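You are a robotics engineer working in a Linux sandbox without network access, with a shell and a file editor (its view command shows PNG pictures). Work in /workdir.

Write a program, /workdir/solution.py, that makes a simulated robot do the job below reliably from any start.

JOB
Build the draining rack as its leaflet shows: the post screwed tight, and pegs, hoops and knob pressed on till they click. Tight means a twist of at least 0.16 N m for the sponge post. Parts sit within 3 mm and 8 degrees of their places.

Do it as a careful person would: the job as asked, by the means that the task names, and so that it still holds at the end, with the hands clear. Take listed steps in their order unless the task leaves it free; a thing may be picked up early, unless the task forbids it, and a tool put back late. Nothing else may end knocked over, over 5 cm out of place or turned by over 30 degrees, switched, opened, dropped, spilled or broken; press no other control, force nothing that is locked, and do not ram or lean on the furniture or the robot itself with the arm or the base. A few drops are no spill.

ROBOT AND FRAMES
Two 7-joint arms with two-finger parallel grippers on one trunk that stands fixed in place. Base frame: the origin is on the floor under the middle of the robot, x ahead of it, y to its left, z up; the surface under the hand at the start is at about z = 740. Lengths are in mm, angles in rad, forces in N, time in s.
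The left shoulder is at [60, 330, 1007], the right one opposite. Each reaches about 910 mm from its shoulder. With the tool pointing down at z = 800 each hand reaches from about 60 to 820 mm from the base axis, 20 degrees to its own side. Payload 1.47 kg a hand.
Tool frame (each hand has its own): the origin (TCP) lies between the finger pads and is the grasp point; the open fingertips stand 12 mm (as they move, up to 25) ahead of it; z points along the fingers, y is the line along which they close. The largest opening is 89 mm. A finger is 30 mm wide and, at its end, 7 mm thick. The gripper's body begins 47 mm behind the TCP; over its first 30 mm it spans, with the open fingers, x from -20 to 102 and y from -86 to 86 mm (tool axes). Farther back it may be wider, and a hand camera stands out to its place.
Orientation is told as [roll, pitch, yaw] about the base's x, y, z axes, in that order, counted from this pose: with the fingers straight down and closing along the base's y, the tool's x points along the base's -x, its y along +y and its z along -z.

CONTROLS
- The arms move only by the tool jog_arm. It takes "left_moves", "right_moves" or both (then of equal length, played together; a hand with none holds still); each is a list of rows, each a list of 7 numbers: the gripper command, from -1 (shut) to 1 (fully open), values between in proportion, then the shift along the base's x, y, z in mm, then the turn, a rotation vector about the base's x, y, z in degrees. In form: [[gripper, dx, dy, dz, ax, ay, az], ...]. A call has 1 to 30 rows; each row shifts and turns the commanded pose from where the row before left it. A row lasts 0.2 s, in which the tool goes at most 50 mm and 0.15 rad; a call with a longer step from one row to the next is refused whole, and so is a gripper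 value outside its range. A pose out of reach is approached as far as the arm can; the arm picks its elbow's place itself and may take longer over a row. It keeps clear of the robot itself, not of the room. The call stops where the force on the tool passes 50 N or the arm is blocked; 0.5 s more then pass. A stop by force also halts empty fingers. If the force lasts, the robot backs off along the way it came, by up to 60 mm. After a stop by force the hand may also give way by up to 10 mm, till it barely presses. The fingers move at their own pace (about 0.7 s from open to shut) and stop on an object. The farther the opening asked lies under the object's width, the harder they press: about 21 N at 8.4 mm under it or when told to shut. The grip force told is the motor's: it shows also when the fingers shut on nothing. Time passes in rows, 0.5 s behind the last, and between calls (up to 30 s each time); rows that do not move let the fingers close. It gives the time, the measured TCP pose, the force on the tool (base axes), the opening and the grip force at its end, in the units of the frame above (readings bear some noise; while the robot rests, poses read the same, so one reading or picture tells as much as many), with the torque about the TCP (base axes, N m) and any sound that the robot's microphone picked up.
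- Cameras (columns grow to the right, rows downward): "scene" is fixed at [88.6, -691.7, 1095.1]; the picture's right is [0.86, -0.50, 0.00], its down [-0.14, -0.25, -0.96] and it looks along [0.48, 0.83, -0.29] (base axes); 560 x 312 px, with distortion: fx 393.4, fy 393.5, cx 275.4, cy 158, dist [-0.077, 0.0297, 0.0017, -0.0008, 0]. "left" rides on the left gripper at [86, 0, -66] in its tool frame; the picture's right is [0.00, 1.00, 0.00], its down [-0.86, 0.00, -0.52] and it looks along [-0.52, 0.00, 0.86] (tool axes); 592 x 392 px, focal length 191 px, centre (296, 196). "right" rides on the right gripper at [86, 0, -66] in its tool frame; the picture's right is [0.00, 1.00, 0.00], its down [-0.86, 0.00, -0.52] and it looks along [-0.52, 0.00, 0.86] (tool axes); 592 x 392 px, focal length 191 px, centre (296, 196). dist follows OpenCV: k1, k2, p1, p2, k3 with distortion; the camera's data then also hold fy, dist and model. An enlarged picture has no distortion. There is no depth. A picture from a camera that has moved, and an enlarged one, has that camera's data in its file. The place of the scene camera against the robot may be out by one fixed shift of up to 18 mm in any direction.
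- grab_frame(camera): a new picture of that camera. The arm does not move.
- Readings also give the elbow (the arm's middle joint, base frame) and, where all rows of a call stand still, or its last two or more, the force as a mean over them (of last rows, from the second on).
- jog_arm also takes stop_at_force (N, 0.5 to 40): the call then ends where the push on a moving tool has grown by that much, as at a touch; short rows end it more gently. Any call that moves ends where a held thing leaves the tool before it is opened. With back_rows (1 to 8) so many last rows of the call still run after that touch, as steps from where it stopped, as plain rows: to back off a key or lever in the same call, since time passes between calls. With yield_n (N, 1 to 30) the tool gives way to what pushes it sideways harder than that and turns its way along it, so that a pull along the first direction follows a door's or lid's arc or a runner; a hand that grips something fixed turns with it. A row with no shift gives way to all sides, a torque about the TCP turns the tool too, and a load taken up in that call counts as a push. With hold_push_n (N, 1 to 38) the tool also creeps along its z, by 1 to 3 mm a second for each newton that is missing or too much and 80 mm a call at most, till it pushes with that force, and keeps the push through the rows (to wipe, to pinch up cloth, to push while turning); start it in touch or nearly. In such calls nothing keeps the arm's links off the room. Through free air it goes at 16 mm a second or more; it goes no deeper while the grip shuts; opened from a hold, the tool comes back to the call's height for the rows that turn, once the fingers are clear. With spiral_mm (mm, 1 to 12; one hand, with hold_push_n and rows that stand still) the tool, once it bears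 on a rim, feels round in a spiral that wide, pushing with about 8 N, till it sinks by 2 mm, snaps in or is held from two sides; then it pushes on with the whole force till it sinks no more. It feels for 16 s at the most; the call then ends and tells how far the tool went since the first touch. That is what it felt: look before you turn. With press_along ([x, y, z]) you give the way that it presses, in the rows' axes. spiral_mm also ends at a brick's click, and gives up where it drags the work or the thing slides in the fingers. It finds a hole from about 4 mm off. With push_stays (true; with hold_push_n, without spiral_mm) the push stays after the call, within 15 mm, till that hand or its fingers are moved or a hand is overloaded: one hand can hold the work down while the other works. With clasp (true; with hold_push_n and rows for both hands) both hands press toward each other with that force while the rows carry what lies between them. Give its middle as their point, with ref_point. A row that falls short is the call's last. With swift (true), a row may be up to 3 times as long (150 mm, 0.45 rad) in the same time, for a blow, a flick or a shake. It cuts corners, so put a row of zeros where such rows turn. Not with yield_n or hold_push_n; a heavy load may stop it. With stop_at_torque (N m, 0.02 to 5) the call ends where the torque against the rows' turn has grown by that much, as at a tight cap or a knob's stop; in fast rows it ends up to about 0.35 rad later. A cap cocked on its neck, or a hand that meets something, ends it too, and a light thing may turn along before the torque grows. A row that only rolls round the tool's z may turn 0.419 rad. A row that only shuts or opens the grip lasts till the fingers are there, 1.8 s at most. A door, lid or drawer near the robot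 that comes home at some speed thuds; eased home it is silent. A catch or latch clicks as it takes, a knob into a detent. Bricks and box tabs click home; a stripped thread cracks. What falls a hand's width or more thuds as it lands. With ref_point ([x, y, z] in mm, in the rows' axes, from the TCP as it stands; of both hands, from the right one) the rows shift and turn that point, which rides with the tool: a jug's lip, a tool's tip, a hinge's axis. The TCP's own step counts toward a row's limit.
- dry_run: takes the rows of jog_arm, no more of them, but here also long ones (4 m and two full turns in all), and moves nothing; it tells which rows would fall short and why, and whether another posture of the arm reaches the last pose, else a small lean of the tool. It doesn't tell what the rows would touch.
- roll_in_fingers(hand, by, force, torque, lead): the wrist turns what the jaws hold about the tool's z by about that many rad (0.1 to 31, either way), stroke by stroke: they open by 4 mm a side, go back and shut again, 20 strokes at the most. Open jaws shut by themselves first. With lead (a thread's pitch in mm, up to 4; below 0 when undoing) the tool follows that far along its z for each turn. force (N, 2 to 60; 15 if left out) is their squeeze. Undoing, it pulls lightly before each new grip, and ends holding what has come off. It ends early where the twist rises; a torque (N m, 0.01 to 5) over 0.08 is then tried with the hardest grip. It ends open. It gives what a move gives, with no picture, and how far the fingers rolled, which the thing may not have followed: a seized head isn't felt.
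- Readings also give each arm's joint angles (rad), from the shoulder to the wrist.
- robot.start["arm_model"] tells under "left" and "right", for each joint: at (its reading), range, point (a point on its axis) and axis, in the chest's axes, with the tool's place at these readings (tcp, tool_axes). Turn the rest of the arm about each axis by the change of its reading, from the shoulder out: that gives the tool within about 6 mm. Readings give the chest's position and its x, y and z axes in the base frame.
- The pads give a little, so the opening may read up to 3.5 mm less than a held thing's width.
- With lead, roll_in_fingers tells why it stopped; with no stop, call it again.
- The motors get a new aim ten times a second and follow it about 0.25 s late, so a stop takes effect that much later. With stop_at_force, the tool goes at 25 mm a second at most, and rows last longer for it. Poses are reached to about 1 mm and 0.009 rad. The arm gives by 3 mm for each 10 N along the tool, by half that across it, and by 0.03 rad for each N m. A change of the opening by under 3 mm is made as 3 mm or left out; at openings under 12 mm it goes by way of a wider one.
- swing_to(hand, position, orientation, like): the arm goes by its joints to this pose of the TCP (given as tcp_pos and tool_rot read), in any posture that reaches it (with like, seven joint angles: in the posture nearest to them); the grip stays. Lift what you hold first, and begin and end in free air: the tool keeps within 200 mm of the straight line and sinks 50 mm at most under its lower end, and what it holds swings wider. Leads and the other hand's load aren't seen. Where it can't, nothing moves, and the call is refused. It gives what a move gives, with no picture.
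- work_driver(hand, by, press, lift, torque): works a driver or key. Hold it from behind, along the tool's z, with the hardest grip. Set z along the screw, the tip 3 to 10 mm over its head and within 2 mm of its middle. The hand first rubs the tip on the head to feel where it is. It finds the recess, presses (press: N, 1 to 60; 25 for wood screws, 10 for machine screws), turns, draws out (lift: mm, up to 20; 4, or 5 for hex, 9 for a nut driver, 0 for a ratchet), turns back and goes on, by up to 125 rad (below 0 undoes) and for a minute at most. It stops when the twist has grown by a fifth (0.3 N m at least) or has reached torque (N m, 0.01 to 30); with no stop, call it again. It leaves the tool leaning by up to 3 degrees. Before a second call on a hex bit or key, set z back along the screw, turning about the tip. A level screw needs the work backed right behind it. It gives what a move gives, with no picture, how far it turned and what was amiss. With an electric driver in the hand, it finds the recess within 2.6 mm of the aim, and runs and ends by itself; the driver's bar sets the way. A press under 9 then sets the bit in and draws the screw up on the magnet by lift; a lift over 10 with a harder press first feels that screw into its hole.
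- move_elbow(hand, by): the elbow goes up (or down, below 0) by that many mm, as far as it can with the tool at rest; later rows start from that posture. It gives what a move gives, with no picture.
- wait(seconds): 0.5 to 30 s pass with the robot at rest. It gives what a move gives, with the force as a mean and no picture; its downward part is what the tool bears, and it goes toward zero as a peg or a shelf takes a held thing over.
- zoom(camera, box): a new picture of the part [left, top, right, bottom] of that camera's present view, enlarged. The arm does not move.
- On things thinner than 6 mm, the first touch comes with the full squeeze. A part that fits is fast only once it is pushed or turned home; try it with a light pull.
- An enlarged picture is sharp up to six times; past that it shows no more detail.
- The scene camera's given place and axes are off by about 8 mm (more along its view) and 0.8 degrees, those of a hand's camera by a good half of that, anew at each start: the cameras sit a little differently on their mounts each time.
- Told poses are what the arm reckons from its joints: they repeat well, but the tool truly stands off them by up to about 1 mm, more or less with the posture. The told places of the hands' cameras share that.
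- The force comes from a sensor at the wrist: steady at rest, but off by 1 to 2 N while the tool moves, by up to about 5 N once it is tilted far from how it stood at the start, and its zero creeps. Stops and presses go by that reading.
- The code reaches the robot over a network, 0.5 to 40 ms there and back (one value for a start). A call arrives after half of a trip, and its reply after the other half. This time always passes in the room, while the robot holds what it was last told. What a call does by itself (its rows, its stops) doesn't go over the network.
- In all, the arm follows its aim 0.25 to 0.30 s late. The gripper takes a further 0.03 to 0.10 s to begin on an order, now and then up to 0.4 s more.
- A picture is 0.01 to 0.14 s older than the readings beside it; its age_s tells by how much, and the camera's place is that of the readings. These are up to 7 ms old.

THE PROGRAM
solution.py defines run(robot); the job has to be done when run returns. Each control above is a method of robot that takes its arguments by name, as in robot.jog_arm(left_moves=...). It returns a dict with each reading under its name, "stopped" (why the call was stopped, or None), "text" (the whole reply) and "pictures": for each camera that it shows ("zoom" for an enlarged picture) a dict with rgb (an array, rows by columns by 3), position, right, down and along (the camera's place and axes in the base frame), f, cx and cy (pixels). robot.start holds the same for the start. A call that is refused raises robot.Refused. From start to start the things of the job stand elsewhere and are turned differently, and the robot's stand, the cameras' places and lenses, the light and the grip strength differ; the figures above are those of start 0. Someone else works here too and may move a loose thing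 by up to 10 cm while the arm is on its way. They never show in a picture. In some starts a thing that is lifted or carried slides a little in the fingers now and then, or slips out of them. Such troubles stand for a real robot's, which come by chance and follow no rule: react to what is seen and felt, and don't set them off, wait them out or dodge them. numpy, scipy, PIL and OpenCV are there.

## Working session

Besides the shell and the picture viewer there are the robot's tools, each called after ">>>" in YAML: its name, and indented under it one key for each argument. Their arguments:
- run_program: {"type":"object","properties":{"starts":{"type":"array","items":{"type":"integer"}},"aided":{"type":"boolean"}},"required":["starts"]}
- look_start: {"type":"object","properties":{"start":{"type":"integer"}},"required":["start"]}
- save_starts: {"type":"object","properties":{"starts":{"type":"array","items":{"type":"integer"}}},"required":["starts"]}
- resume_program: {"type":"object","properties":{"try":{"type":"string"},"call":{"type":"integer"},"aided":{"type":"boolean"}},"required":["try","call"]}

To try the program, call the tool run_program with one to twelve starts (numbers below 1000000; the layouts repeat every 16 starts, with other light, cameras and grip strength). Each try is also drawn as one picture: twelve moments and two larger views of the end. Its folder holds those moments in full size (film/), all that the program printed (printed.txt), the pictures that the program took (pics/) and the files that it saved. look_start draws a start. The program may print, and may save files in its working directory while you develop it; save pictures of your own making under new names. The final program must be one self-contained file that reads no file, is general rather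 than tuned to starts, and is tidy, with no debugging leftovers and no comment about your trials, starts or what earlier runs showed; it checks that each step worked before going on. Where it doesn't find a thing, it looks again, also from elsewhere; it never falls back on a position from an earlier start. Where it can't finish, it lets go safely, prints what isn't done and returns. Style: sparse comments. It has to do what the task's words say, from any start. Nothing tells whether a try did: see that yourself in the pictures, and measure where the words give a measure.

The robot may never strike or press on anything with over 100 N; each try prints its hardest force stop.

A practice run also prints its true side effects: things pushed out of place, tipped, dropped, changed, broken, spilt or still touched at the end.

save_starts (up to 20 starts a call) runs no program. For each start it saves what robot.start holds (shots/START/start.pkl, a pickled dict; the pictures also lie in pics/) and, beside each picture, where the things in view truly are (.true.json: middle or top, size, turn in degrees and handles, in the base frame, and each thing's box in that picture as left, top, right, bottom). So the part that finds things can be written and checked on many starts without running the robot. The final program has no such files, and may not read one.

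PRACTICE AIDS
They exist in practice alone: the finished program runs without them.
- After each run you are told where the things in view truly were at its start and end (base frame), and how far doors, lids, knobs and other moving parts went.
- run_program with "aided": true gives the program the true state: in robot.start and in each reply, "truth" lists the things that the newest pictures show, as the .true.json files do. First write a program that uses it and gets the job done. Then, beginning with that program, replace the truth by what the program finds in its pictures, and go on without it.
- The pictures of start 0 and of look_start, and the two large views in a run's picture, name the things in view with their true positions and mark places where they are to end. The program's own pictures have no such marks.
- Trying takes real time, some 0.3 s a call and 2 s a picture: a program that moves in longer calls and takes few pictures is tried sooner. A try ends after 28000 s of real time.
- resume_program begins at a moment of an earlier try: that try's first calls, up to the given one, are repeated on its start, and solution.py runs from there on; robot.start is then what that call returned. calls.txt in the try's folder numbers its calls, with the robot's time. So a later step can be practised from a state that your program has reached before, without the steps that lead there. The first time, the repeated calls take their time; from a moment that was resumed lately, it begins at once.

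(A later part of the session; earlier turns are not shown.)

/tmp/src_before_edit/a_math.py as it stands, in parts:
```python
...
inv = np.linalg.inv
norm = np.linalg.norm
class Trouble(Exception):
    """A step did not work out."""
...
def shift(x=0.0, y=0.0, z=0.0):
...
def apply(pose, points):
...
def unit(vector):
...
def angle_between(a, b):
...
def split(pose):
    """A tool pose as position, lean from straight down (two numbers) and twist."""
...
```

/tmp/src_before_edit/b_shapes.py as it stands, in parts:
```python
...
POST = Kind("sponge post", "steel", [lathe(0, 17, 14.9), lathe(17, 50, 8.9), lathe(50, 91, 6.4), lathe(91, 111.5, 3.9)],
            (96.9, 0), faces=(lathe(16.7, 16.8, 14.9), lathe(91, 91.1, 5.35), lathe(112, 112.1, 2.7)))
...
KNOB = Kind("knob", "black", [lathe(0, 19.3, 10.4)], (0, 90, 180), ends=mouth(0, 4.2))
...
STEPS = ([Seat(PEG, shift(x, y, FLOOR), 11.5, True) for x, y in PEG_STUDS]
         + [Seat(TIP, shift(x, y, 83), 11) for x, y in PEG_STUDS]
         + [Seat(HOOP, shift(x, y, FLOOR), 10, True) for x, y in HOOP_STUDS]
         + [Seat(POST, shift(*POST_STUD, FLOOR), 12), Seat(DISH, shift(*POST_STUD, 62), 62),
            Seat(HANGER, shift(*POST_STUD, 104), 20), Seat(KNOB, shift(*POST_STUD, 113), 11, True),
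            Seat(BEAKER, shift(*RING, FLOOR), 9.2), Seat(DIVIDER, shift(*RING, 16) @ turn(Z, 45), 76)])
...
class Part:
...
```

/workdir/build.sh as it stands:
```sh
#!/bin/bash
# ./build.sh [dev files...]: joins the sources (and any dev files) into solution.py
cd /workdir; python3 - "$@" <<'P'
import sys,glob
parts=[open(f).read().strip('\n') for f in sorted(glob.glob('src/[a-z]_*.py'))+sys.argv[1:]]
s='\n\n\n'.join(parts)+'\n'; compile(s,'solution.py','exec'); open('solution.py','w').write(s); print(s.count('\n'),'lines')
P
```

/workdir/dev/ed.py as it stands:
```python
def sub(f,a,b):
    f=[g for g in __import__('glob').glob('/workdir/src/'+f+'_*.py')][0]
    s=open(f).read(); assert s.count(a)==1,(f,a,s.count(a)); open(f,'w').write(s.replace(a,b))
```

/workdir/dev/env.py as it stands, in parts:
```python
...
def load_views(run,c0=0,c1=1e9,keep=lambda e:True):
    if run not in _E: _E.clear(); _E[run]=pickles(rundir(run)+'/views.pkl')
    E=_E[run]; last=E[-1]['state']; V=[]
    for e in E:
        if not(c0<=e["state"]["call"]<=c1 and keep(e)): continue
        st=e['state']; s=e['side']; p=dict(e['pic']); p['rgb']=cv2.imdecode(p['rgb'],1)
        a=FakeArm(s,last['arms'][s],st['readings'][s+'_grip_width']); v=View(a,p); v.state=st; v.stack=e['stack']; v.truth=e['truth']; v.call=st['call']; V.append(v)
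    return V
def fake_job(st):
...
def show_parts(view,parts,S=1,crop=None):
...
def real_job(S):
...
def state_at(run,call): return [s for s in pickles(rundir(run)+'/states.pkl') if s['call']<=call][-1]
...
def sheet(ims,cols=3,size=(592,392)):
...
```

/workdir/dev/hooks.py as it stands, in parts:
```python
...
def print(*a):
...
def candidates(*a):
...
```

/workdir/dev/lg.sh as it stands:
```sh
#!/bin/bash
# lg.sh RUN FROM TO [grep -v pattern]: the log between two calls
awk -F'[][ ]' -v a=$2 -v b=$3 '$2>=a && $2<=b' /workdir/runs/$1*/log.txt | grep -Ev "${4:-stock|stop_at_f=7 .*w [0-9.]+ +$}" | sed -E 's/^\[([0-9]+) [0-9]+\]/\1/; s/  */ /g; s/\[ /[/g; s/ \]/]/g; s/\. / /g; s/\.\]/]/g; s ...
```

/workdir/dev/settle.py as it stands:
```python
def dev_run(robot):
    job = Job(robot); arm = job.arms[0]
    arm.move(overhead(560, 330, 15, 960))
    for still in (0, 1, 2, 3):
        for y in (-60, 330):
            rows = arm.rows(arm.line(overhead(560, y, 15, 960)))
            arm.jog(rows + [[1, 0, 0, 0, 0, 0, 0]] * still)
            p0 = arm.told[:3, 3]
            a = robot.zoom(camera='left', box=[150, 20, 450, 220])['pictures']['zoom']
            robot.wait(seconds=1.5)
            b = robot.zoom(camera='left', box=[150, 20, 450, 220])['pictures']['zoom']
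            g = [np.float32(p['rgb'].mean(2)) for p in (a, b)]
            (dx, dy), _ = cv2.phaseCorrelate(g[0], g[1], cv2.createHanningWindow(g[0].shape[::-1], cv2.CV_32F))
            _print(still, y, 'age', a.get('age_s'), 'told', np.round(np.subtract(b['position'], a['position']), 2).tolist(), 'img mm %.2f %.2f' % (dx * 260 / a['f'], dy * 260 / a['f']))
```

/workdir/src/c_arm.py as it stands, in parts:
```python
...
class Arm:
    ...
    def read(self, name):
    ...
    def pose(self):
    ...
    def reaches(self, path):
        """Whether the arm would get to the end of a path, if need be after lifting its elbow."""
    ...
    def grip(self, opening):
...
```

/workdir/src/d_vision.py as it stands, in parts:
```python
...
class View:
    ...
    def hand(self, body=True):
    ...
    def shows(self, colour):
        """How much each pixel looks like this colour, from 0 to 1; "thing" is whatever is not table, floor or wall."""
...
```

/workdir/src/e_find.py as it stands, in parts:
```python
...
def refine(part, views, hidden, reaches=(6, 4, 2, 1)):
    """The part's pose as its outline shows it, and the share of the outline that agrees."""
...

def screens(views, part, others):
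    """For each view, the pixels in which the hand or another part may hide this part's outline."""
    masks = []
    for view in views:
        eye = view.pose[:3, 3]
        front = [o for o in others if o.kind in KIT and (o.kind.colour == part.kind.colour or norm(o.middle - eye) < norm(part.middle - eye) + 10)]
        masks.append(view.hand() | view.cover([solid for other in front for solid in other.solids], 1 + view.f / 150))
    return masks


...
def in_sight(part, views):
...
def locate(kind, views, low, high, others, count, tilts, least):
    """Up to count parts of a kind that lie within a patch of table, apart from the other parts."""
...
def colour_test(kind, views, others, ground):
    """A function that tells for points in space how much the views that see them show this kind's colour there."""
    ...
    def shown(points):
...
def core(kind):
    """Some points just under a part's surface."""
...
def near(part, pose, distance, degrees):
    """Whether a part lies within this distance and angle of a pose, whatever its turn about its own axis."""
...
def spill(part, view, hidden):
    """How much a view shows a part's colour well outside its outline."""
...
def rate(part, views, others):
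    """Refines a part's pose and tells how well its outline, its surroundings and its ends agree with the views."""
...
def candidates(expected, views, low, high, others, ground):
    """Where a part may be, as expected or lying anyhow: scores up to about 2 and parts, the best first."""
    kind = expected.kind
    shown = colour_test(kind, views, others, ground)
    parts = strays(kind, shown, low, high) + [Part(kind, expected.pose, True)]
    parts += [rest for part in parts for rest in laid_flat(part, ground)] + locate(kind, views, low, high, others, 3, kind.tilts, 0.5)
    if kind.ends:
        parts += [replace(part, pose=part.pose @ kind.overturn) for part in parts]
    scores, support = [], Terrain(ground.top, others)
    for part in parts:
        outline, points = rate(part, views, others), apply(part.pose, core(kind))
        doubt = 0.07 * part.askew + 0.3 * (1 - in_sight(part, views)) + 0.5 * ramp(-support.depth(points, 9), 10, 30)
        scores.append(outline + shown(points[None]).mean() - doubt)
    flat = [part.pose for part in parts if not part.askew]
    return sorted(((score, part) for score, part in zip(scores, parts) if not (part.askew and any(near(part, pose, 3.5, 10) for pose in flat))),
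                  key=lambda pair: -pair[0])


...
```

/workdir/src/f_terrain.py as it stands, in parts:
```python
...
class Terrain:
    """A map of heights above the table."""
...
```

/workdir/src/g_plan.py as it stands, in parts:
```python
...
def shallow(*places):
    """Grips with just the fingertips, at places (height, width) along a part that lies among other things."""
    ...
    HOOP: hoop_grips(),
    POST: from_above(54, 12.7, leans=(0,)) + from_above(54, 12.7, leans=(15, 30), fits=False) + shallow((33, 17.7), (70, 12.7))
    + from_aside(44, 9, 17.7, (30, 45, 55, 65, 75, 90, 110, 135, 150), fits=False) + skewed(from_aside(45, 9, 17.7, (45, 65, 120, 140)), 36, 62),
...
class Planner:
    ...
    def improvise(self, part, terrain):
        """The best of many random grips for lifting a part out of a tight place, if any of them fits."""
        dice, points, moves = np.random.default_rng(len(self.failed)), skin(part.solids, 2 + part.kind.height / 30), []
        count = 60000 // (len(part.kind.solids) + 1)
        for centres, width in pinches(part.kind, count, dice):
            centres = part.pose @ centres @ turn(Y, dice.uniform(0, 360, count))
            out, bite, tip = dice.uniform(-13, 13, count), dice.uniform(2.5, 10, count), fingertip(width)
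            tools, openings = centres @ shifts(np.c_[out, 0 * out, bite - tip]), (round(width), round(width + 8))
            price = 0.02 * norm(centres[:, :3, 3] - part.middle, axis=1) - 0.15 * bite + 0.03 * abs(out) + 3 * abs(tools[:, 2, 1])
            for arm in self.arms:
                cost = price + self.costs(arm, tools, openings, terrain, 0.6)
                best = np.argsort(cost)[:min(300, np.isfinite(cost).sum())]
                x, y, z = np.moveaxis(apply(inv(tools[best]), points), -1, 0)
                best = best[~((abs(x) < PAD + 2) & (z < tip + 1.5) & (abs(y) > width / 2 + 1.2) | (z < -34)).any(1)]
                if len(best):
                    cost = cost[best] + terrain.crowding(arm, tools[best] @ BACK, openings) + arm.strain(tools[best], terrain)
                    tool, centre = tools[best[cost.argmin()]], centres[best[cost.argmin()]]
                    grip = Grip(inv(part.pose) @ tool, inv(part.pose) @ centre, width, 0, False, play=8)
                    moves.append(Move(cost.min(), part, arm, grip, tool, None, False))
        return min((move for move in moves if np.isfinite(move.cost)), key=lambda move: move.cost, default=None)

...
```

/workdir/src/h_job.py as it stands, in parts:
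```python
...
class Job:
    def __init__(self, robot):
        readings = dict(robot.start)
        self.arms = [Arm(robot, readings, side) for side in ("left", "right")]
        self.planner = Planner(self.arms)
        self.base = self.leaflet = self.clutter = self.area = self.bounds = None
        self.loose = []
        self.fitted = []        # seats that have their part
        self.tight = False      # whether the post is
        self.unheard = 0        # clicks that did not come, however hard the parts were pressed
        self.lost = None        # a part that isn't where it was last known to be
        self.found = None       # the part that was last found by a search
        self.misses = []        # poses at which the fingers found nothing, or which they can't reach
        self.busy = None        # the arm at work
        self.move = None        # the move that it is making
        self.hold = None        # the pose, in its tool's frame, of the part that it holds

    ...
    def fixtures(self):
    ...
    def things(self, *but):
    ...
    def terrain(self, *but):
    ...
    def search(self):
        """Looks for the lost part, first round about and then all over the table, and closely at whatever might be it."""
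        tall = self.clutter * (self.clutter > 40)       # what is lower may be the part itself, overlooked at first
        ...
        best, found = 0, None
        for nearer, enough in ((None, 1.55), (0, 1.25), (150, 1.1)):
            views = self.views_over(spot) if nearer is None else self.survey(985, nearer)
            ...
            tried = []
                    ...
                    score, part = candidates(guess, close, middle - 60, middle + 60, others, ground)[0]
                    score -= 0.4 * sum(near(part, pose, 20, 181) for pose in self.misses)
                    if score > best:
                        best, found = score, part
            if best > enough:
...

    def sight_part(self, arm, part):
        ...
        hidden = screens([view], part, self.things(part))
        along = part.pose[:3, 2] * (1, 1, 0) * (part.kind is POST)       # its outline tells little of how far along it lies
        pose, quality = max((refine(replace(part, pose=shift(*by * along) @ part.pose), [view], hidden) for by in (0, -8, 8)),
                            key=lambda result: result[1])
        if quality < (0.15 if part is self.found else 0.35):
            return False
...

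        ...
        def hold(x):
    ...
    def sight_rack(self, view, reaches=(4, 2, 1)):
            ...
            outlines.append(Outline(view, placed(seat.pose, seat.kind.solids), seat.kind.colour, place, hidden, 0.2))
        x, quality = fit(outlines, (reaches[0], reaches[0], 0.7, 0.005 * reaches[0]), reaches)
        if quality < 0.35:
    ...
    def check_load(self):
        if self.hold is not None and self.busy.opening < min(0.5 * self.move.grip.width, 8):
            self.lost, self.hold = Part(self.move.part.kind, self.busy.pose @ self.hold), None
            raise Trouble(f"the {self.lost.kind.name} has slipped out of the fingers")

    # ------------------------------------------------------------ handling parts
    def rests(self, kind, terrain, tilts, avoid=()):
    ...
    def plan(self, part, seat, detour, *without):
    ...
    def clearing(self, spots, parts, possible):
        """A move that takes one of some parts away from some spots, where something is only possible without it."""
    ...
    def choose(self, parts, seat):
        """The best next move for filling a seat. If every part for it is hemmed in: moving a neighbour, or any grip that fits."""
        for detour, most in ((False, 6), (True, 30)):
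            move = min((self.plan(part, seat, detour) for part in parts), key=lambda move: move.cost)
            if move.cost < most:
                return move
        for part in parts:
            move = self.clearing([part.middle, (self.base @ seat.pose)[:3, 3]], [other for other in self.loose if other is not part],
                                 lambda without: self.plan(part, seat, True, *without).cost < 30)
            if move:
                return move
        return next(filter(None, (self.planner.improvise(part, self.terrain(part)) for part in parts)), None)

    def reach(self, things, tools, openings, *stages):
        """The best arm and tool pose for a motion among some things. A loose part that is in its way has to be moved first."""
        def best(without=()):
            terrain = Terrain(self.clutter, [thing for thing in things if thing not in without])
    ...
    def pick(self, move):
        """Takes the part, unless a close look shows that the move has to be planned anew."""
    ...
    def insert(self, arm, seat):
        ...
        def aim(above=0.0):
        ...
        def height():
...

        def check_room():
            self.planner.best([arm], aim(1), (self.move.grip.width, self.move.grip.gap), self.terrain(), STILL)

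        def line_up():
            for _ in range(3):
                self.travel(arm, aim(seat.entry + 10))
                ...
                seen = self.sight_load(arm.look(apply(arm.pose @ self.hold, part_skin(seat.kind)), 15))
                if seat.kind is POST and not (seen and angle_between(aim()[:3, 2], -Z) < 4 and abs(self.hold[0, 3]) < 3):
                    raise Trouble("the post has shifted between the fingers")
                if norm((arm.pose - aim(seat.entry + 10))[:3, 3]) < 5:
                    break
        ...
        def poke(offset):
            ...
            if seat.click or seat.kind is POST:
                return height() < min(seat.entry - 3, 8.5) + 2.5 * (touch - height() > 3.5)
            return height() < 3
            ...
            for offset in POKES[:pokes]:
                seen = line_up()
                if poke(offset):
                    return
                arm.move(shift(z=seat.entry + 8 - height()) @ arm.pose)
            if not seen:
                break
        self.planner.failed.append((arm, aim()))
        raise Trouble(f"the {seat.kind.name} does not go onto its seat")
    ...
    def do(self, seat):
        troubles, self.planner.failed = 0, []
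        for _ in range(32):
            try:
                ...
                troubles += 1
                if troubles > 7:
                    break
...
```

```bash
cd /workdir; cat dev/ins.py; python3 dev/ins.py 039 2>&1 | cut -c1-260 | head -30
```

```text
import sys,glob,re,collections,numpy as np
D=collections.defaultdict(list); N=collections.defaultdict(list)
for pat in sys.argv[1:]:
  for d in sorted(glob.glob(f'/workdir/runs/{pat}*')):
    try: L=open(d+'/log.txt').read().split('\n')
    except: continue
    kind=None;n=0
    for i,l in enumerate(L):
        m=re.match(r'\[(\d+) \d+\] STEP \d+ (.*)',l)
        if m: kind=m[2]
        if l.endswith('] insert') or l.endswith(' insert'): n=0
        m=re.search(r'bear 8 \[(.*?)\] -> \[(.*?)\]',l)
        if m:
            n+=1
            a,b=[[float(x) for x in g.split()] for g in m.groups()]
            nxt=' '.join(L[i+2:i+3])
            if 'grip' in nxt or 'snap' in nxt or 'bear 26' in nxt or 'screw' in nxt or 'sight' not in nxt and 'TOUCH' not in nxt and 'PRINT' not in nxt:
                D[kind].append((b[2],a[2],d.split('/')[-1],l.split()[0])); N[kind].append(n)
for k,v in D.items():
    h=np.array([x[0] for x in v]); print(k,len(v),np.percentile(h,[0,5,25,50,75,95,100]).round(1),'pokes',np.bincount(N[k])[1:])
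    print('     ',[(x[0],x[1],x[2][:3]+x[2][9:],x[3]) for x in sorted(v)[-7:]])
cup peg 50 [-3.   4.7  5.5  6.3  7.1  7.9  9.8] pokes [50]
      [(7.6, 12.0, '03991', '[150'), (7.6, 13.3, '03985', '[60'), (7.7, 12.0, '03998', '[103'), (7.8, 13.0, '03985', '[149'), (7.9, 13.0, '03997', '[237'), (9.4, 13.7, '03984', '[59'), (9.8, 9.7, '03989', '[226')]
peg tip 48 [-1.4 -1.2 -0.6 -0.3  0.   0.9  1.8] pokes [40  7  0  1]
      [(0.4, 0.5, '03990', '[402'), (0.4, 0.9, '03999', '[339'), (0.5, 0.6, '03984', '[339'), (0.9, 0.9, '03990', '[437'), (0.9, 1.7, '03985', '[344'), (0.9, 11.1, '03988', '[287'), (1.8, 11.9, '03989', '[666')]
plate hoop 48 [0.8 1.2 1.7 2.  2.4 3.5 4.4] pokes [48]
      [(2.6, 2.7, '03990', '[510'), (2.8, 2.8, '03985', '[492'), (3.1, 3.2, '03989', '[886'), (3.4, 3.4, '03984', '[658'), (3.5, 3.6, '03989', '[826'), (3.6, 3.7, '03989', '[700'), (4.4, 4.5, '03989', '[745')]
sponge post 11 [4.2 4.2 4.6 5.4 6.2 6.4 6.5] pokes [11]
      [(4.8, 4.8, '03999', '[603'), (5.4, 5.4, '03996', '[607'), (5.5, 5.5, '03986', '[693'), (6.1, 6.1, '03985', '[597'), (6.3, 6.3, '03988', '[643'), (6.4, 6.4, '03990', '[719'), (6.5, 6.5, '03998', '[577')]
sponge dish 11 [-0.9 -0.8 -0.4 -0.1  0.   0.6  1.1] pokes [11]
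      [(-0.3, -0.3, '03998', '[672'), (-0.1, 41.1, '03996', '[714'), (0.0, 0.0, '03987', '[754'), (-0.0, 39.9, '03984', '[1002'), (0.0, 40.1, '03988', '[765'), (0.2, 0.2, '03990', '[809'), (1.1, 1.1, '03997', '[745')]
brush hanger 11 [0.1 0.3 0.6 0.7 0.9 1.  1. ] pokes [11]
      [(0.7, 0.7, '03991', '[821'), (0.7, 0.7, '03997', '[821'), (0.8, 0.9, '03987', '[792'), (0.9, 0.9, '03984', '[1036'), (0.9, 0.9, '03999', '[742'), (1.0, 1.0, '03996', '[748'), (1.0, 20.6, '03990', '[851')]
knob 11 [1.2 1.2 1.5 1.9 2.1 2.4 2.8] pokes [11]
      [(1.8, 10.1, '03990', '[889'), (1.9, 1.8, '03999', '[776'), (2.1, 2.1, '03988', '[896'), (2.1, 2.2, '03986', '[872'), (2.1, 2.3, '03985', '[761'), (2.1, 11.2, '03991', '[859'), (2.8, 10.7, '03996', '[786')]
cutlery beaker 11 [-0.3 -0.2  0.   0.5  0.8  1.   1.1] pokes [11]
      [(0.4, 7.8, '03997', '[903'), (0.5, 0.4, '03987', '[868'), (0.6, 0.6, '03986', '[914'), (0.7, 0.8, '03996', '[826'), (0.9, 0.9, '03985', '[800'), (1.0, 7.7, '03991', '[904'), (1.1, 1.2, '03988', '[940')]
cutlery divider 11 [-1.  -0.9 -0.8 -0.5 -0.2  0.   0. ] pokes [11]
      [(-0.6, -0.8, '03990', '[966'), (-0.5, -0.6, '03999', '[851'), (-0.5, -0.5, '03987', '[903'), (-0.3, -0.2, '03985', '[835'), (-0.2, 0.0, '03988', '[980'), (-0.0, -0.2, '03991', '[940'), (0.0, -0.2, '03997', '[938')]
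```

```bash
cd /workdir; python3 dev/sm.py 039_start86 039_start84 | sed 's/.*| 12@/12@/; s/| 13@.*//'; W=200 dev/lg.sh 039_start86 560 690 | grep -v sight_rack | head -50
```

```text
12@565 l65+s> survey F(381,-165,16;-1) r65+> r0+. tighten 
12@672 draw r45-> !slip survey F(621,-170,16;-1) C:beaker r0+> r75+> r0+. tighten 
565 TILT q 0.83 [0 -0.1 0] [0.1 -0.8]
565 sits q 0.76 n 193 [0.1 -0.4 0.1 0.1 0.2]
565 STEP 12 sponge post
565 MOVE sponge post [382.1 -165.8 756.1] left lean 65+ skew -22 cost 7.6 [426 -110 740]
569 search
583 candidates [('1.27', [381.0, -165.0, 756.0], [-0.0, -10.0, -1.0], 0), ('1.20', [379.0, -165.0, 756.0], [-0.0, -10.0, -1.0], 0), ('1.18', [381.0, -164.0, 756.0], [-1.0, -10.0, -1.0], 0), ('1.05', [
595 candidates [('1.33', [381.0, -165.0, 756.0], [-1.0, -10.0, -1.0], 0), ('1.31', [383.0, -165.0, 756.0], [-1.0, -10.0, -1.0], 0), ('1.25', [376.0, -164.0, 756.0], [-1.0, -10.0, -1.0], 0), ('1.25', [
595 survey
629 SWING [0.1 -0.7 -0.6 2.4 -0.4 1.3 -0.3]
629 candidates [('1.03', [382.0, -167.0, 756.0], [-1.0, -10.0, -1.0], 0), ('1.03', [385.0, -167.0, 756.0], [-1.0, -10.0, -1.0], 0), ('1.03', [382.0, -163.0, 756.0], [-0.0, -10.0, -1.0], 0), ('0.95', [
641 candidates [('1.28', [383.0, -166.0, 756.0], [-1.0, -10.0, -1.0], 0), ('1.28', [381.0, -164.0, 756.0], [-1.0, -10.0, -1.0], 0), ('1.26', [376.0, -164.0, 756.0], [-1.0, -10.0, -1.0], 0), ('1.23', [
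641 PRINT found sponge post [380.6 -164.6 756.1] [-0.7 -9.9 -1.2] False False
641 MOVE sponge post [380.6 -164.6 756.1] right lean 65+ skew 0 cost 6.9 [428 50 740]
651 grip 0 17.5 28.4 [372.5 -162.5 771] [0 0.5 0.3]
651 put_down
655 sight_load q 0.69/0.76 [0.4 -0.1 -1] [0.1 -1.4 -0]
657 r 11 f3 [408.2 49.1 791.7] F [0.4 0.2 0.3] w 17.5 row 7: TOUCH 
658 grip 32 31.8 0.1 [407.7 50 791.7] [0.2 0.4 0]
664 SWING [0.1 -0.7 -0.6 2.4 -0.4 1.3 -0.3]
664 MOVE sponge post [428 50 795.8] right lean 0+ skew 0 cost 2.3 final
674 grip 0 12.9 27.6 [428 48.9 818.8] [-0.1 0.7 0.7]
674 insert
686 sight_load q 0.72/0.77 [-0.2 -0 1] [0.1 -0.5 -0]
689 r 10 f2.5 [684.9 -131 835.7] F [0.2 0.8 -1.6] w 12.9 row 7: TOUCH 
```

```bash
cd /workdir; cat > /tmp/v.py <<'E'
exec(open('/workdir/dev/env.py').read())
ims=[]
V=load_views('039_start86',566,650,lambda e:'survey' not in e['stack'])
p=[Part(POST,q) for n,q in V[-1].state['loose'] if 'post' in n][0]
for v in [V[0],*V[4:7],V[-1]]:
    print(v.call,v.stack[:2],refine(p,[v],[v.hand()],(3,2,1))[1], spill(p,v,v.hand()))
    ims.append(show_parts(v,[p],1))
ims.append(cv2.cvtColor(np.uint8(255*V[5].shows('steel')),cv2.COLOR_GRAY2BGR))
sheet(ims,3)
E
python3 /tmp/v.py;  W=200 dev/lg.sh 039_start86 565 570
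```

```text
569 ['sight_part', 'pick'] 0.21052631578947367 0.07697229
587 ['views_over', 'search'] 0.5847750865051903 0.032213505
591 ['views_over', 'search'] 0.6286764705882353 0.12530448
595 ['views_over', 'search'] 0.5729537366548043 0.025512118
645 ['sight_part', 'pick'] 0.5301204819277109 0.062450692
565 sight_rack q 0.87 n 1682 [-0.1 0.1 0.2 -0]
565 TILT q 0.83 [0 -0.1 0] [0.1 -0.8]
565 sits q 0.76 n 193 [0.1 -0.4 0.1 0.1 0.2]
565 STEP 12 sponge post
565 MOVE sponge post [382.1 -165.8 756.1] left lean 65+ skew -22 cost 7.6 [426 -110 740]
569 search
```

View /tmp/m.png

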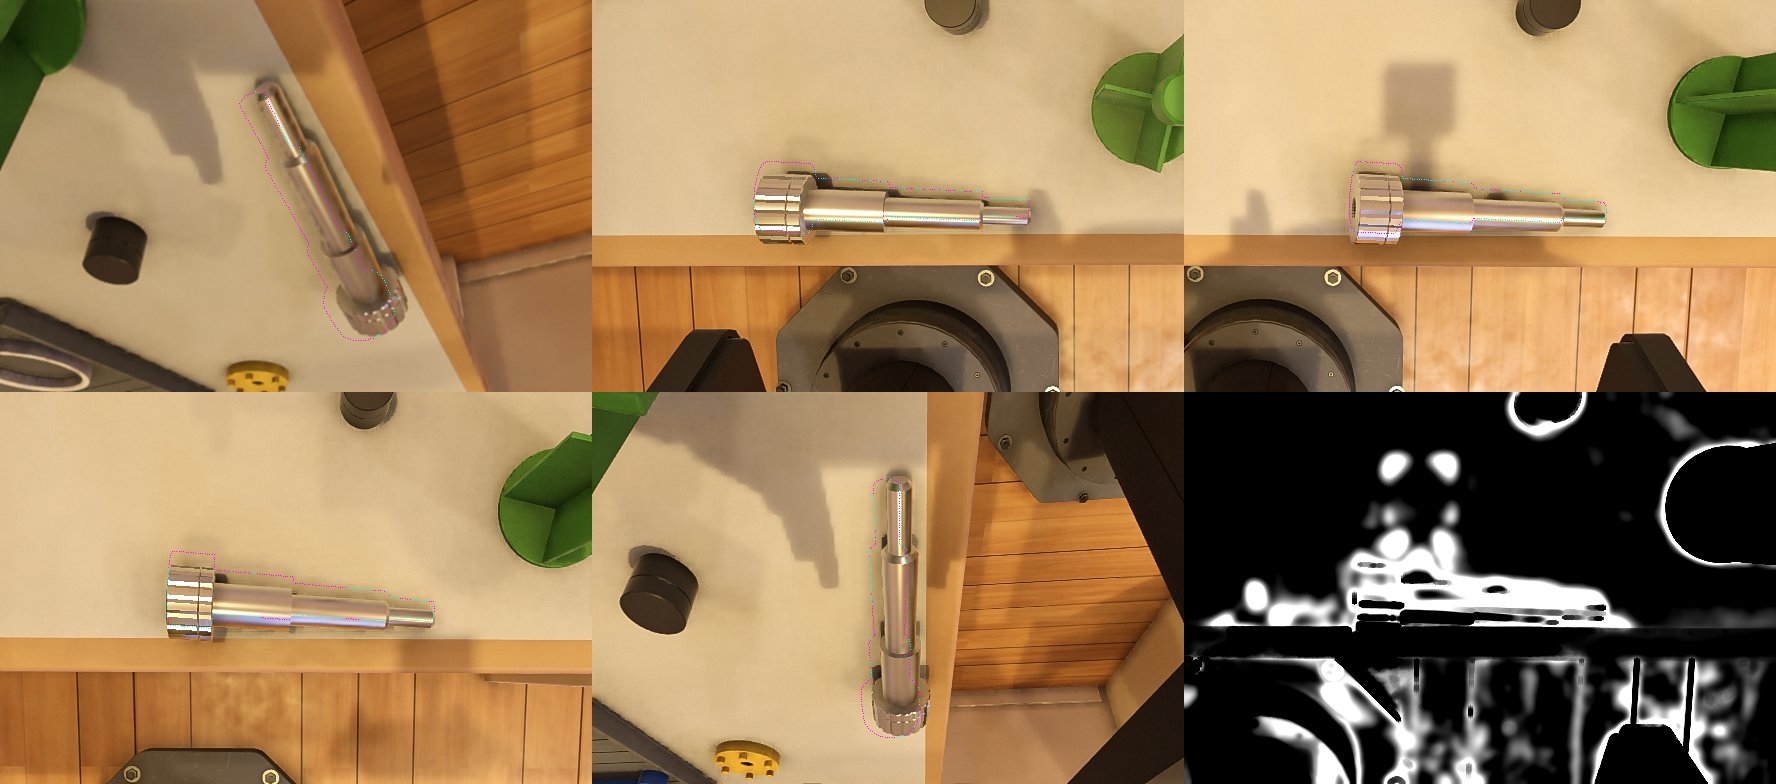

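```bash
cd /workdir; cat > /tmp/v.py <<'E'
exec(open('/workdir/dev/env.py').read())
import os
for d in sorted(glob.glob('/workdir/runs/03[789]*')):
    run=os.path.basename(d)
    if not os.path.exists(d+'/views.pkl'): continue
    calls=[int(l[1:].split()[0]) for l in open(d+'/log.txt') if 'MOVE sponge post' in l]
    V=load_views(run,33,3000,lambda e:e['stack'][0]=='sight_part' and any(0<e['state']['call']-c<12 for c in calls))
    for v in V:
        j=fake_job(v.state); ps=[p for p in j.loose if p.kind is POST]
        if not ps: continue
        part=ps[0]; hidden=screens([v],part,j.things(part))
        if part.pose[2,2]>.5: continue
        along=unit(part.pose[:3,2]*(1,1,0)); side=np.cross(Z,along); out=[]
        R=[refine(replace(part,pose=shift(*a*along+s*side)@part.pose),[v],hidden) for a,s in((0,0),(-8,0),(8,0),(0,-5),(0,5))]
        print(run[:3],run[-2:],v.call,*['%.2f(%.0f,%.0f)'%(q,(Part(POST,p).middle-part.middle)@along,(Part(POST,p).middle-part.middle)@side) for p,q in R],'***'*(max(q for p,q in R[3:])>max(q for p,q in R[:3])+.05))
E
timeout 550 python3 /tmp/v.py
```

```text
Traceback (most recent call last):
  File "/tmp/v.py", line 15, in <module>
    print(run[:3],run[-2:],v.call,*['%.2f(%.0f,%.0f)'%(q,(Part(POST,p).middle-part.middle)@along,(Part(POST,p).middle-part.middle)@side) for p,q in R],'***'*(max(q for p,q in R[3:])>max(q for p,q in R[:3])+.05))
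                                                                                                                                                       ~~~~~^^~~~~~~~~~~~~~~~~~~~~~~~~~~~~~~~~~~~~~~~~~~~~~~~~~~~~
TypeError: can't multiply sequence by non-int of type 'numpy.bool'
```

```bash
cd /workdir; sed -i "s/'\*\*\*'\*(max/'***'*int(max/" /tmp/v.py; timeout 550 python3 /tmp/v.py
```

```text
038 75 692 0.48(1,-0) 0.43(-10,0) 0.41(13,0) 0.47(-2,-3) 0.36(0,6) 
039 84 701 0.90(-1,0) 0.72(-6,0) 0.56(12,0) 0.89(-1,0) 0.89(-1,0) 
039 84 841 0.91(1,0) 0.76(-2,0) 0.88(1,0) 0.90(1,0) 0.90(1,0) 
039 85 552 0.69(-0,-1) 0.53(-5,-1) 0.62(3,-1) 0.68(1,-1) 0.44(1,4) 
039 86 569 0.23(0,1) 0.24(-6,1) 0.24(8,-1) 0.71(0,-9) 0.22(0,4) ***
039 86 645 0.83(1,-5) 0.68(-6,-5) 0.83(3,-5) 0.83(1,-5) 0.43(-1,2) 
039 87 585 0.76(-0,1) 0.60(-9,1) 0.47(11,1) 0.32(-1,-4) 0.41(-1,8) 
039 88 598 0.78(0,-1) 0.49(-8,-0) 0.84(3,-1) 0.45(3,-2) 0.42(-0,1) 
039 89 906 0.48(3,-5) 0.70(-9,-4) 0.42(9,-3) 0.45(3,-5) 0.19(2,5) 
039 89 912 0.59(0,0) 0.52(-8,0) 0.46(10,-1) 0.73(0,-1) 0.60(0,0) ***
039 89 951 0.80(3,-1) 0.48(-8,-0) 0.80(3,-1) 0.39(2,-7) 0.50(2,4) 
039 89 1038 0.72(4,-1) 0.46(-7,-1) 0.73(4,-1) 0.51(4,-4) 0.46(3,3) 
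039 89 1149 0.63(3,-0) 0.40(-7,-1) 0.73(4,-1) 0.39(3,-5) 0.44(3,3) 
039 89 1695 0.80(3,-1) 0.53(-7,0) 0.81(4,-1) 0.79(3,-1) 0.36(2,5) 
039 90 638 0.83(0,-1) 0.67(-8,-1) 0.82(1,-1) 0.40(-4,-5) 0.37(1,4) 
039 90 674 0.88(-0,-0) 0.73(-3,-0) 0.81(1,-0) 0.48(-2,-5) 0.38(0,4) 
039 91 618 0.80(3,-2) 0.69(-6,-2) 0.78(4,-2) 0.75(2,-2) 0.40(2,3) 
039 96 560 0.91(2,0) 0.59(-8,0) 0.90(2,0) 0.42(1,-7) 0.36(3,9) 
039 97 604 0.80(1,1) 0.43(-9,-3) 0.61(8,1) 0.58(0,-4) 0.59(1,3) 
039 98 522 0.49(-0,1) 0.48(-12,1) 0.75(7,1) 0.35(2,-4) 0.26(-1,7) 
039 98 529 0.77(-0,-0) 0.46(-10,-0) 0.49(12,-0) 0.45(0,-5) 0.33(-0,6) 
039 99 555 0.86(1,1) 0.72(-4,1) 0.84(2,1) 0.85(1,1) 0.87(1,1) 
```

```bash
cd /workdir; cat > /tmp/e.py <<'E'
exec(open('/workdir/dev/ed.py').read())
sub('e','''def screens(views, part, others):''','''def restarts(part):
    """More poses to start a fit from: the glints and the shadow of the steel post catch its outline a little way off."""
    along = part.pose[:3, 2] * (1, 1, 0)
    steps = [a * along + b * np.cross(Z, along) for a in (0, -8, 8) for b in (0, -5, 5) if a or b]
    return [replace(part, pose=shift(*step) @ part.pose) for step in steps if part.kind is POST and norm(step) > 2]


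def screens(views, part, others):''')
sub('e','''+ locate(kind, views, low, high, others, 3, kind.tilts, 0.5)
''','''+ locate(kind, views, low, high, others, 3, kind.tilts, 0.5)
    parts += restarts(expected)
''')
sub('h','''        along = part.pose[:3, 2] * (1, 1, 0) * (part.kind is POST)       # its outline tells little of how far along it lies
        pose, quality = max((refine(replace(part, pose=shift(*by * along) @ part.pose), [view], hidden) for by in (0, -8, 8)),
                            key=lambda result: result[1])
''','''        pose, quality = max((refine(start, [view], hidden) for start in [part] + restarts(part)), key=lambda result: result[1])
''')
sub('h','(reaches[0], reaches[0], 0.7,','(reaches[0], reaches[0], 1.2,')
sub('h','((None, 1.55), (0, 1.25), (150, 1.1))','((None, 1.55), (0, 1.25), (150, 0))')
sub('h','''                    score -= 0.4 * sum(near(part, pose, 20, 181) for pose in self.misses)
''','''                    score = score * (score > 1.1) - 0.4 * sum(near(part, pose, 20, 181) for pose in self.misses)
''')
sub('h','''            self.lost, self.hold = Part(self.move.part.kind, self.busy.pose @ self.hold), None
''','''            self.lost, self.hold = Part(self.move.part.kind, self.busy.pose @ self.hold), None
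            self.planner.failed.append((self.busy, self.move.pick))
''')
sub('h','''        """The best next move for filling a seat. If every part for it is hemmed in: moving a neighbour, or any grip that fits."""
        for detour, most in ((False, 6), (True, 30)):
            move = min((self.plan(part, seat, detour) for part in parts), key=lambda move: move.cost)
            if move.cost < most:
                return move
        for part in parts:
            move = self.clearing([part.middle, (self.base @ seat.pose)[:3, 3]], [other for other in self.loose if other is not part],
                                 lambda without: self.plan(part, seat, True, *without).cost < 30)
            if move:
                return move
        return next(filter(None, (self.planner.improvise(part, self.terrain(part)) for part in parts)), None)
''','''        """The best next move for filling a seat. If every part for it is hemmed in: moving a neighbour, or any grip that fits."""
        for detour, most in ((False, 6), (True, 12)):
            best = min((self.plan(part, seat, detour) for part in parts), key=lambda move: move.cost)
            if best.cost < most:
                return best
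        for part in parts:
            move = self.clearing([part.middle, (self.base @ seat.pose)[:3, 3]], [other for other in self.loose if other is not part],
                                 lambda without: self.plan(part, seat, True, *without).cost < min(best.cost - 4, 30))
            if move:
                return move
        if best.cost < 20:
            return best
        moves = (self.planner.improvise(part, self.terrain(part)) for part in parts)
        return next(filter(None, moves), best if np.isfinite(best.cost) else None)
''')
sub('h','''                if seat.kind is POST and not (seen and angle_between(aim()[:3, 2], -Z) < 4 and abs(self.hold[0, 3]) < 3):
                    raise Trouble("the post has shifted between the fingers")
''','''                if not seen or seat.kind is POST and (angle_between(aim()[:3, 2], -Z) > 4 or abs(self.hold[0, 3]) > 3):
                    raise Trouble(f"the {seat.kind.name} has shifted between the fingers")
''')
sub('h','''                check_room()
            return seen
''','''                check_room()
''')
sub('h','''                seen = line_up()
''','''                line_up()
''')
sub('h','''            if not seen:
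                break
        self.planner''','''        self.planner''')
sub('h','''return height() < min(seat.entry - 3, 8.5) + 2.5 * (touch - height() > 3.5)''','''return height() < seat.entry - (0.5 if touch - height() > 3.5 else 4.2)''')
sub('h','range(32):','range(48):'); sub('h','troubles > 7','troubles > 11')
sub('g','shallow((33, 17.7), (70, 12.7))','shallow((33, 17.7))')
sub('g','''            price = 0.02 * norm(centres[:, :3, 3] - part.middle, axis=1) - 0.15 * bite + 0.03 * abs(out) + 3 * abs(tools[:, 2, 1])
''','''            price = weight * norm(centres[:, :3, 3] - middle, axis=1) - 0.15 * bite + 0.03 * abs(out) + 3 * abs(tools[:, 2, 1])
''')
sub('g','''        count = 60000 // (len(part.kind.solids) + 1)
''','''        count = 60000 // (len(part.kind.solids) + 1)
        middle, weight = apply(part.pose, core(part.kind).mean(0)), 0.1 if part.kind is POST else 0.02
''')
E
python3 /tmp/e.py; cat > /tmp/v.py <<'E'
exec(open('/workdir/dev/env.py').read())
print(core(POST).mean(0))
S=state_at('039_start89',947); j=real_job(S); j.busy=None
part=[p for p in j.loose if p.kind is POST]; print(S['call'],[(p.kind.name,p.middle) for p in j.loose])
t=time.time(); m=j.choose(part,STEPS[12]); print(time.time()-t, m.part.kind.name,m.cost,m.arm.side,m.goal,angle_between(m.grip.pose[:3,2],-Z),m.grip.price)
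V=load_views('039_start86',584,595); j=real_job(state_at('039_start86',570))
g=[Part(POST,q) for n,q in load_views('039_start86',645,645)[0].state['loose'] if 'post' in n][0]
t=time.time(); r=candidates(g,V,g.middle[:2]-60,g.middle[:2]+60,j.things()[1:],Terrain(j.clutter*(j.clutter>40),j.fixtures())); print(time.time()-t,[(s,p.middle,p.askew) for s,p in r[:3]])
E
python3 /tmp/v.py
```

```text
[-0.19 -0.18 44.39]
944 [('cutlery beaker', array([ 451.96, -302.41,  779.65])), ('cutlery divider', array([ 387.86, -189.86,  788.1 ])), ('sponge dish', array([ 509.59, -414.89,  747.5 ])), ('brush hanger', array([ 358.45, -323.26,  746.6 ])), ('knob', array([423.69, -93.7 , 749.65])), ('sponge post', array([ 424.23, -109.81,  756.07]))]
11.503527879714966 sponge post 2.9198367467600836 left None 101.09103273023369 0
3.264627456665039 [(np.float64(1.2846601020046653), array([ 381.1 , -164.56,  756.07]), False), (np.float64(1.2804686349227132), array([ 383.28, -164.69,  756.07]), False), (np.float64(1.2535861855956227), array([ 375.57, -164.35,  756.07]), False)]
```

```bash
cd /workdir; cat > /tmp/v.py <<'E'
exec(open('/workdir/dev/env.py').read())
V=load_views('039_start86',584,595); j=real_job(state_at('039_start86',570))
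v=load_views('039_start86',645,645)[0]
g=[Part(POST,q) for n,q in v.state['loose'] if 'post' in n][0]
others=j.things()[1:]; ground=Terrain(j.clutter*(j.clutter>40),j.fixtures()); shown=colour_test(POST,V,others,ground)
t=replace(g,pose=refine(g,[v],[v.hand()])[0]); print(g.middle,t.middle)
for p in [t]+restarts(g):
    m=p.middle; o=rate(p,V,others); pts=apply(p.pose,core(POST)); print(m,p.middle,'%.2f'%o,'%.2f'%shown(pts[None]).mean(),in_sight(p,V),['%.2f %.2f'%(refine(p,[w],[w.hand()],(2,1))[1],spill(p,w,w.hand())) for w in V])
S=state_at('039_start89',947); j=real_job(S); j.busy=None
part=[p for p in j.loose if p.kind is POST][0]; knob=[p for p in j.loose if p.kind is KNOB][0]
print('plan',j.plan(part,STEPS[12],True).cost,'without knob',j.plan(part,STEPS[12],True,knob).cost)
for o in j.loose:
    if o is not part: print(o.kind.name,j.plan(part,STEPS[12],True,o).cost)
T=j.terrain(knob); print('knob',j.planner.plan(knob,T,None,None,j.rests(KNOB,T,KNOB.tilts[:2],[part.middle])).cost)
m=j.planner.improvise(part,j.terrain(part)); print(m.cost,m.grip.centre[:3,3],m.grip.width,m.pick[:3,2],m.pick[:3,1],inv(m.grip.pose)@m.grip.centre[:,3])
m=j.planner.improvise(knob,T); print(m.cost,m.grip.centre[:3,3],m.grip.width,m.pick[:3,2],m.pick[:3,1],inv(m.grip.pose)@m.grip.centre[:,3])
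E
python3 /tmp/v.py
```

```text
[ 380.61 -164.63  756.07] [ 375.4  -165.3   756.07]
[ 375.4  -165.3   756.07] [ 375.57 -164.36  756.07] 0.67 0.58 1.0 ['0.85 0.09', '0.64 0.18', '0.76 0.07']
[ 375.65 -164.3   756.07] [ 375.57 -164.35  756.07] 0.67 0.58 1.0 ['0.85 0.09', '0.64 0.18', '0.76 0.07']
[ 385.56 -164.95  756.07] [ 383.92 -164.94  756.07] 0.41 0.83 1.0 ['0.56 0.03', '0.44 0.11', '0.36 0.02']
[ 381.13 -156.7   756.07] [ 381.55 -156.87  756.07] 0.37 0.71 1.0 ['0.48 0.06', '0.44 0.14', '0.36 0.04']
[ 376.17 -156.38  756.07] [ 375.77 -158.56  756.07] 0.52 0.59 1.0 ['0.66 0.07', '0.54 0.18', '0.60 0.08']
[ 386.08 -157.03  756.07] [ 384.5  -158.16  756.07] 0.39 0.79 1.0 ['0.56 0.04', '0.40 0.10', '0.32 0.03']
[ 380.09 -172.55  756.07] [ 380.77 -170.45  756.07] 0.45 0.73 1.0 ['0.49 0.06', '0.61 0.12', '0.37 0.02']
[ 375.13 -172.23  756.07] [ 375.34 -170.85  756.07] 0.48 0.60 1.0 ['0.61 0.10', '0.50 0.19', '0.57 0.07']
[ 385.04 -172.88  756.07] [ 383.44 -173.47  756.07] 0.32 0.76 1.0 ['0.44 0.04', '0.38 0.10', '0.27 0.04']
plan inf without knob 9.003268479592391
cutlery beaker inf
cutlery divider inf
sponge dish inf
brush hanger inf
knob 9.003268479592391
knob inf
2.9198367467600836 [ 0.   -0.   12.67] 29.875646659247032 [-0.03 -0.08 -1.  ] [-0.64  0.76 -0.05] [11.61 -0.   17.04  1.  ]Traceback (most recent call last):
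  File "/tmp/v.py", line 16, in <module>
    m=j.planner.improvise(knob,T); print(m.cost,m.grip.centre[:3,3],m.grip.width,m.pick[:3,2],m.pick[:3,1],inv(m.grip.pose)@m.grip.centre[:,3])
                                         ^^^^^^
AttributeError: 'NoneType' object has no attribute 'cost'
```

```bash
cd /workdir; python3 dev/mkres.py 039_start89 947 15; ./build.sh dev/hooks.py dev/res.py
```

```text
039_start89 call 944 step 12
2153 lines
```

>>> resume_program:
  try: "039_start89"
  call: 944

```text
start 89: the program ran to its end; ended at 1367 s after 307 calls; force stops 0; side effects: none; picture: runs/040_start89/film.png
truly, at the start (base frame, mm): draining rack base middle [591.0, -95.0, 752.0], turned -88.0 degrees; peg tip middle [740.0, 175.0, 750.0], turned 18.0 degrees; peg tip middle [457.0, 27.0, 750.0], turned -116.0 degrees; peg tip middle [462.0, -177.0, 750.0], turned -170.0 degrees; peg tip middle [468.0, -25.0, 750.0], turned 146.0 degrees; cutlery beaker middle [451.0, -304.0, 780.0], turned 161.0 degrees; cutlery divider middle [386.0, -191.0, 788.0], turned -165.0 degrees; sponge dish middle [508.0, -416.0, 747.0], turned -30.0 degrees; brush hanger middle [357.0, -325.0, 747.0], turned 75.0 degrees; plate hoop middle [560.0, 260.0, 779.0], turned -76.0 degrees; plate hoop middle [610.0, 191.0, 779.0], turned -67.0 degrees; plate hoop middle [500.0, 117.0, 779.0], turned -95.0 degrees; plate hoop middle [631.0, 114.0, 779.0], turned -111.0 degrees; cup peg middle [385.0, 343.0, 750.0], turned -178.0 degrees; cup peg middle [343.0, 126.0, 750.0], turned -135.0 degrees; cup peg middle [364.0, 41.0, 750.0], turned -150.0 degrees
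truly, at the end (base frame, mm): draining rack base middle [592.0, -95.0, 752.0], turned -88.0 degrees; peg tip middle [648.0, -116.0, 833.0], turned 108.0 degrees; peg tip middle [644.0, 23.0, 833.0], turned -128.0 degrees; peg tip middle [647.0, -70.0, 833.0], turned -124.0 degrees; peg tip middle [645.0, -24.0, 833.0], turned -153.0 degrees; cutlery beaker middle [451.0, -304.0, 780.0], turned 161.0 degrees; cutlery divider middle [386.0, -191.0, 788.0], turned -165.0 degrees; sponge dish middle [644.0, -189.0, 810.0], turned -134.0 degrees; brush hanger middle [645.0, -189.0, 851.0], turned -87.0 degrees; plate hoop middle [564.0, -48.0, 791.0], turned -88.0 degrees; plate hoop middle [562.0, 20.0, 791.0], turned -88.0 degrees; plate hoop middle [565.0, -82.0, 791.0], turned -88.0 degrees; plate hoop middle [563.0, -14.0, 791.0], turned 92.0 degrees; cup peg middle [644.0, 23.0, 793.0], turned -107.0 degrees; cup peg middle [648.0, -115.0, 793.0], turned -174.0 degrees; cup peg middle [647.0, -69.0, 793.0], turned 84.0 degrees
wall 629 sim 1367
```

```bash
cd /workdir; python3 dev/sm.py 040; W=170 dev/lg.sh 040_start89 944 1120 | grep -v sight_rack | head -50
```

```text
040_start89 | 12@944 C:None lI l65+s>* r0+. tighten | 13@1116 r15+. | 14@1151 l30+ r15+. | 15@1201 r0+ r0+.
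944 STEP 12 sponge post
947 SWING [0.1 -0.7 -0.6 2.4 -0.4 1.3 -0.3]
947 CLEARING None None
947 MOVE sponge post [424.2 -109.8 756.1] left lean 101+ skew 0 cost 2.9 IMPROVISED
957 grip 0 29.9 27.8 [459.3 -78.1 773.2] [0.8 -0.3 0.6]
957 set_aside
957 put_down
961 sight_load q 0.49/0.64 [-1.7 -0.1 3.4] [0.1 0.1 -0.4]
963 l 11 f3 [480.2 126.7 774.1] F [0.9 -0.5 0.5] w 29.6 row 9: TOUCH 
964 grip 44 43.9 0.1 [480.1 126.8 774.1] [1 -0.1 0.2]
967 MOVE sponge post [445.5 91.5 756.1] left lean 65+ skew 22 cost 7.0 [442 88 740]
971 MOVE sponge post [451.1 82.7 756.1] left lean 65+ skew 22 cost 7.1 [442 88 740]
981 grip 0 17.7 28.1 [451.8 78.5 771.8] [1.8 -0.7 3.2]
981 put_down
985 sight_load q 0.52/0.68 [4.1 -0.5 -3.7] [0.8 -0.5 0]
987 l 11 f3 [459.3 104.5 792.1] F [0.9 -0.6 0.2] w 17.7 row 8: TOUCH 
988 grip 32 31.7 0.0 [459.3 104.4 792.1] [0.7 -0.3 0.3]
991 MOVE sponge post [442 88 795.8] right lean 0+ skew 0 cost 2.3 final
1003 grip 0 12.7 28.3 [444.1 88.7 819.5] [0.1 -0.5 -0.6]
1003 insert
1015 sight_load q 0.76/0.77 [1.1 0 -1.1] [-0.1 0.4 0]
1018 r 10 f2.5 [646.5 -188.2 845] F [-0.3 -0.5 -0.8] w 12.7 row 4: TOUCH 
1024 bear 8 [-0.1 -0.2 14.3 0.3 0.2] -> [-0.3 0.3 8.6 0.2 0.1] F [-0.6 0.4 0.5] due 0 
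1024 11.3:0(0.6) 8.7:-1(1.4) 8.6:4(2.4) 8.6:6(2.4) 8.7:9(3.1) 8.6:0(0.7)
1024 screw
1025 twist 0.010 roll 2.33
1026 r 13 hold_push=5 [645.8 -187.6 838.3] F [-1.8 -0.4 3.5] w 12.7 
1027 grip 30 29.9 0.1 [645.8 -187.6 838.3] [0.4 -0.9 -0.8]
1031 grip 0 12.7 27.9 [646.2 -187.7 838.1] [-0.4 -2.1 -0.8]
1032 twist 0.010 roll 2.32
1033 r 13 hold_push=5 [646.1 -187.6 836.8] F [-3.5 -2.7 5] w 12.7 
1034 grip 30 29.6 0.0 [646 -187.6 836.9] [0 -0.6 -0.9]
1038 grip 0 12.7 27.8 [645.7 -187.9 836.4] [0.2 -0.2 -0.6]
1039 twist 0.010 roll 2.31
1040 r 13 hold_push=5 [645.8 -188 835.2] F [-4 -0.5 3.3] w 12.7 
1041 grip 30 29.9 0.1 [645.7 -188 835.2] [-0.1 -0.2 -0.6]
1045 grip 0 12.7 27.9 [645.6 -188.2 835.3] [0.3 -0.2 -0.6]
1046 twist 0.000 roll 2.30
1047 r 13 hold_push=5 [645.6 -188.3 833.8] F [-4.3 -2.4 4.5] w 12.7 
1048 twist 0.020 roll -2.31
1049 grip 30 29.9 0.0 [645.5 -188.2 833.8] [-0.1 -0.6 -0.7]
1053 grip 0 12.7 28.0 [645.8 -188.1 833.5] [-0.3 -0.7 -0.6]
1054 twist 0.020 roll 2.30
1055 r 13 hold_push=5 [645.9 -188.3 831.9] F [-4.7 -2.2 5.3] w 12.7 
1056 twist 0.030 roll -2.30
1057 grip 30 29.9 0.1 [645.8 -188.2 831.9] [0.1 -0.7 -0.6]
1061 grip 0 12.7 28.0 [646 -187.9 831.9] [-0.8 -2.3 -0.1]
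1062 twist 0.010 roll 2.30
1063 r 13 hold_push=5 [646.2 -187.5 827.4] F [-1.3 -2.3 4.6] w 12.7 
1064 twist 0.070 roll -2.30
```

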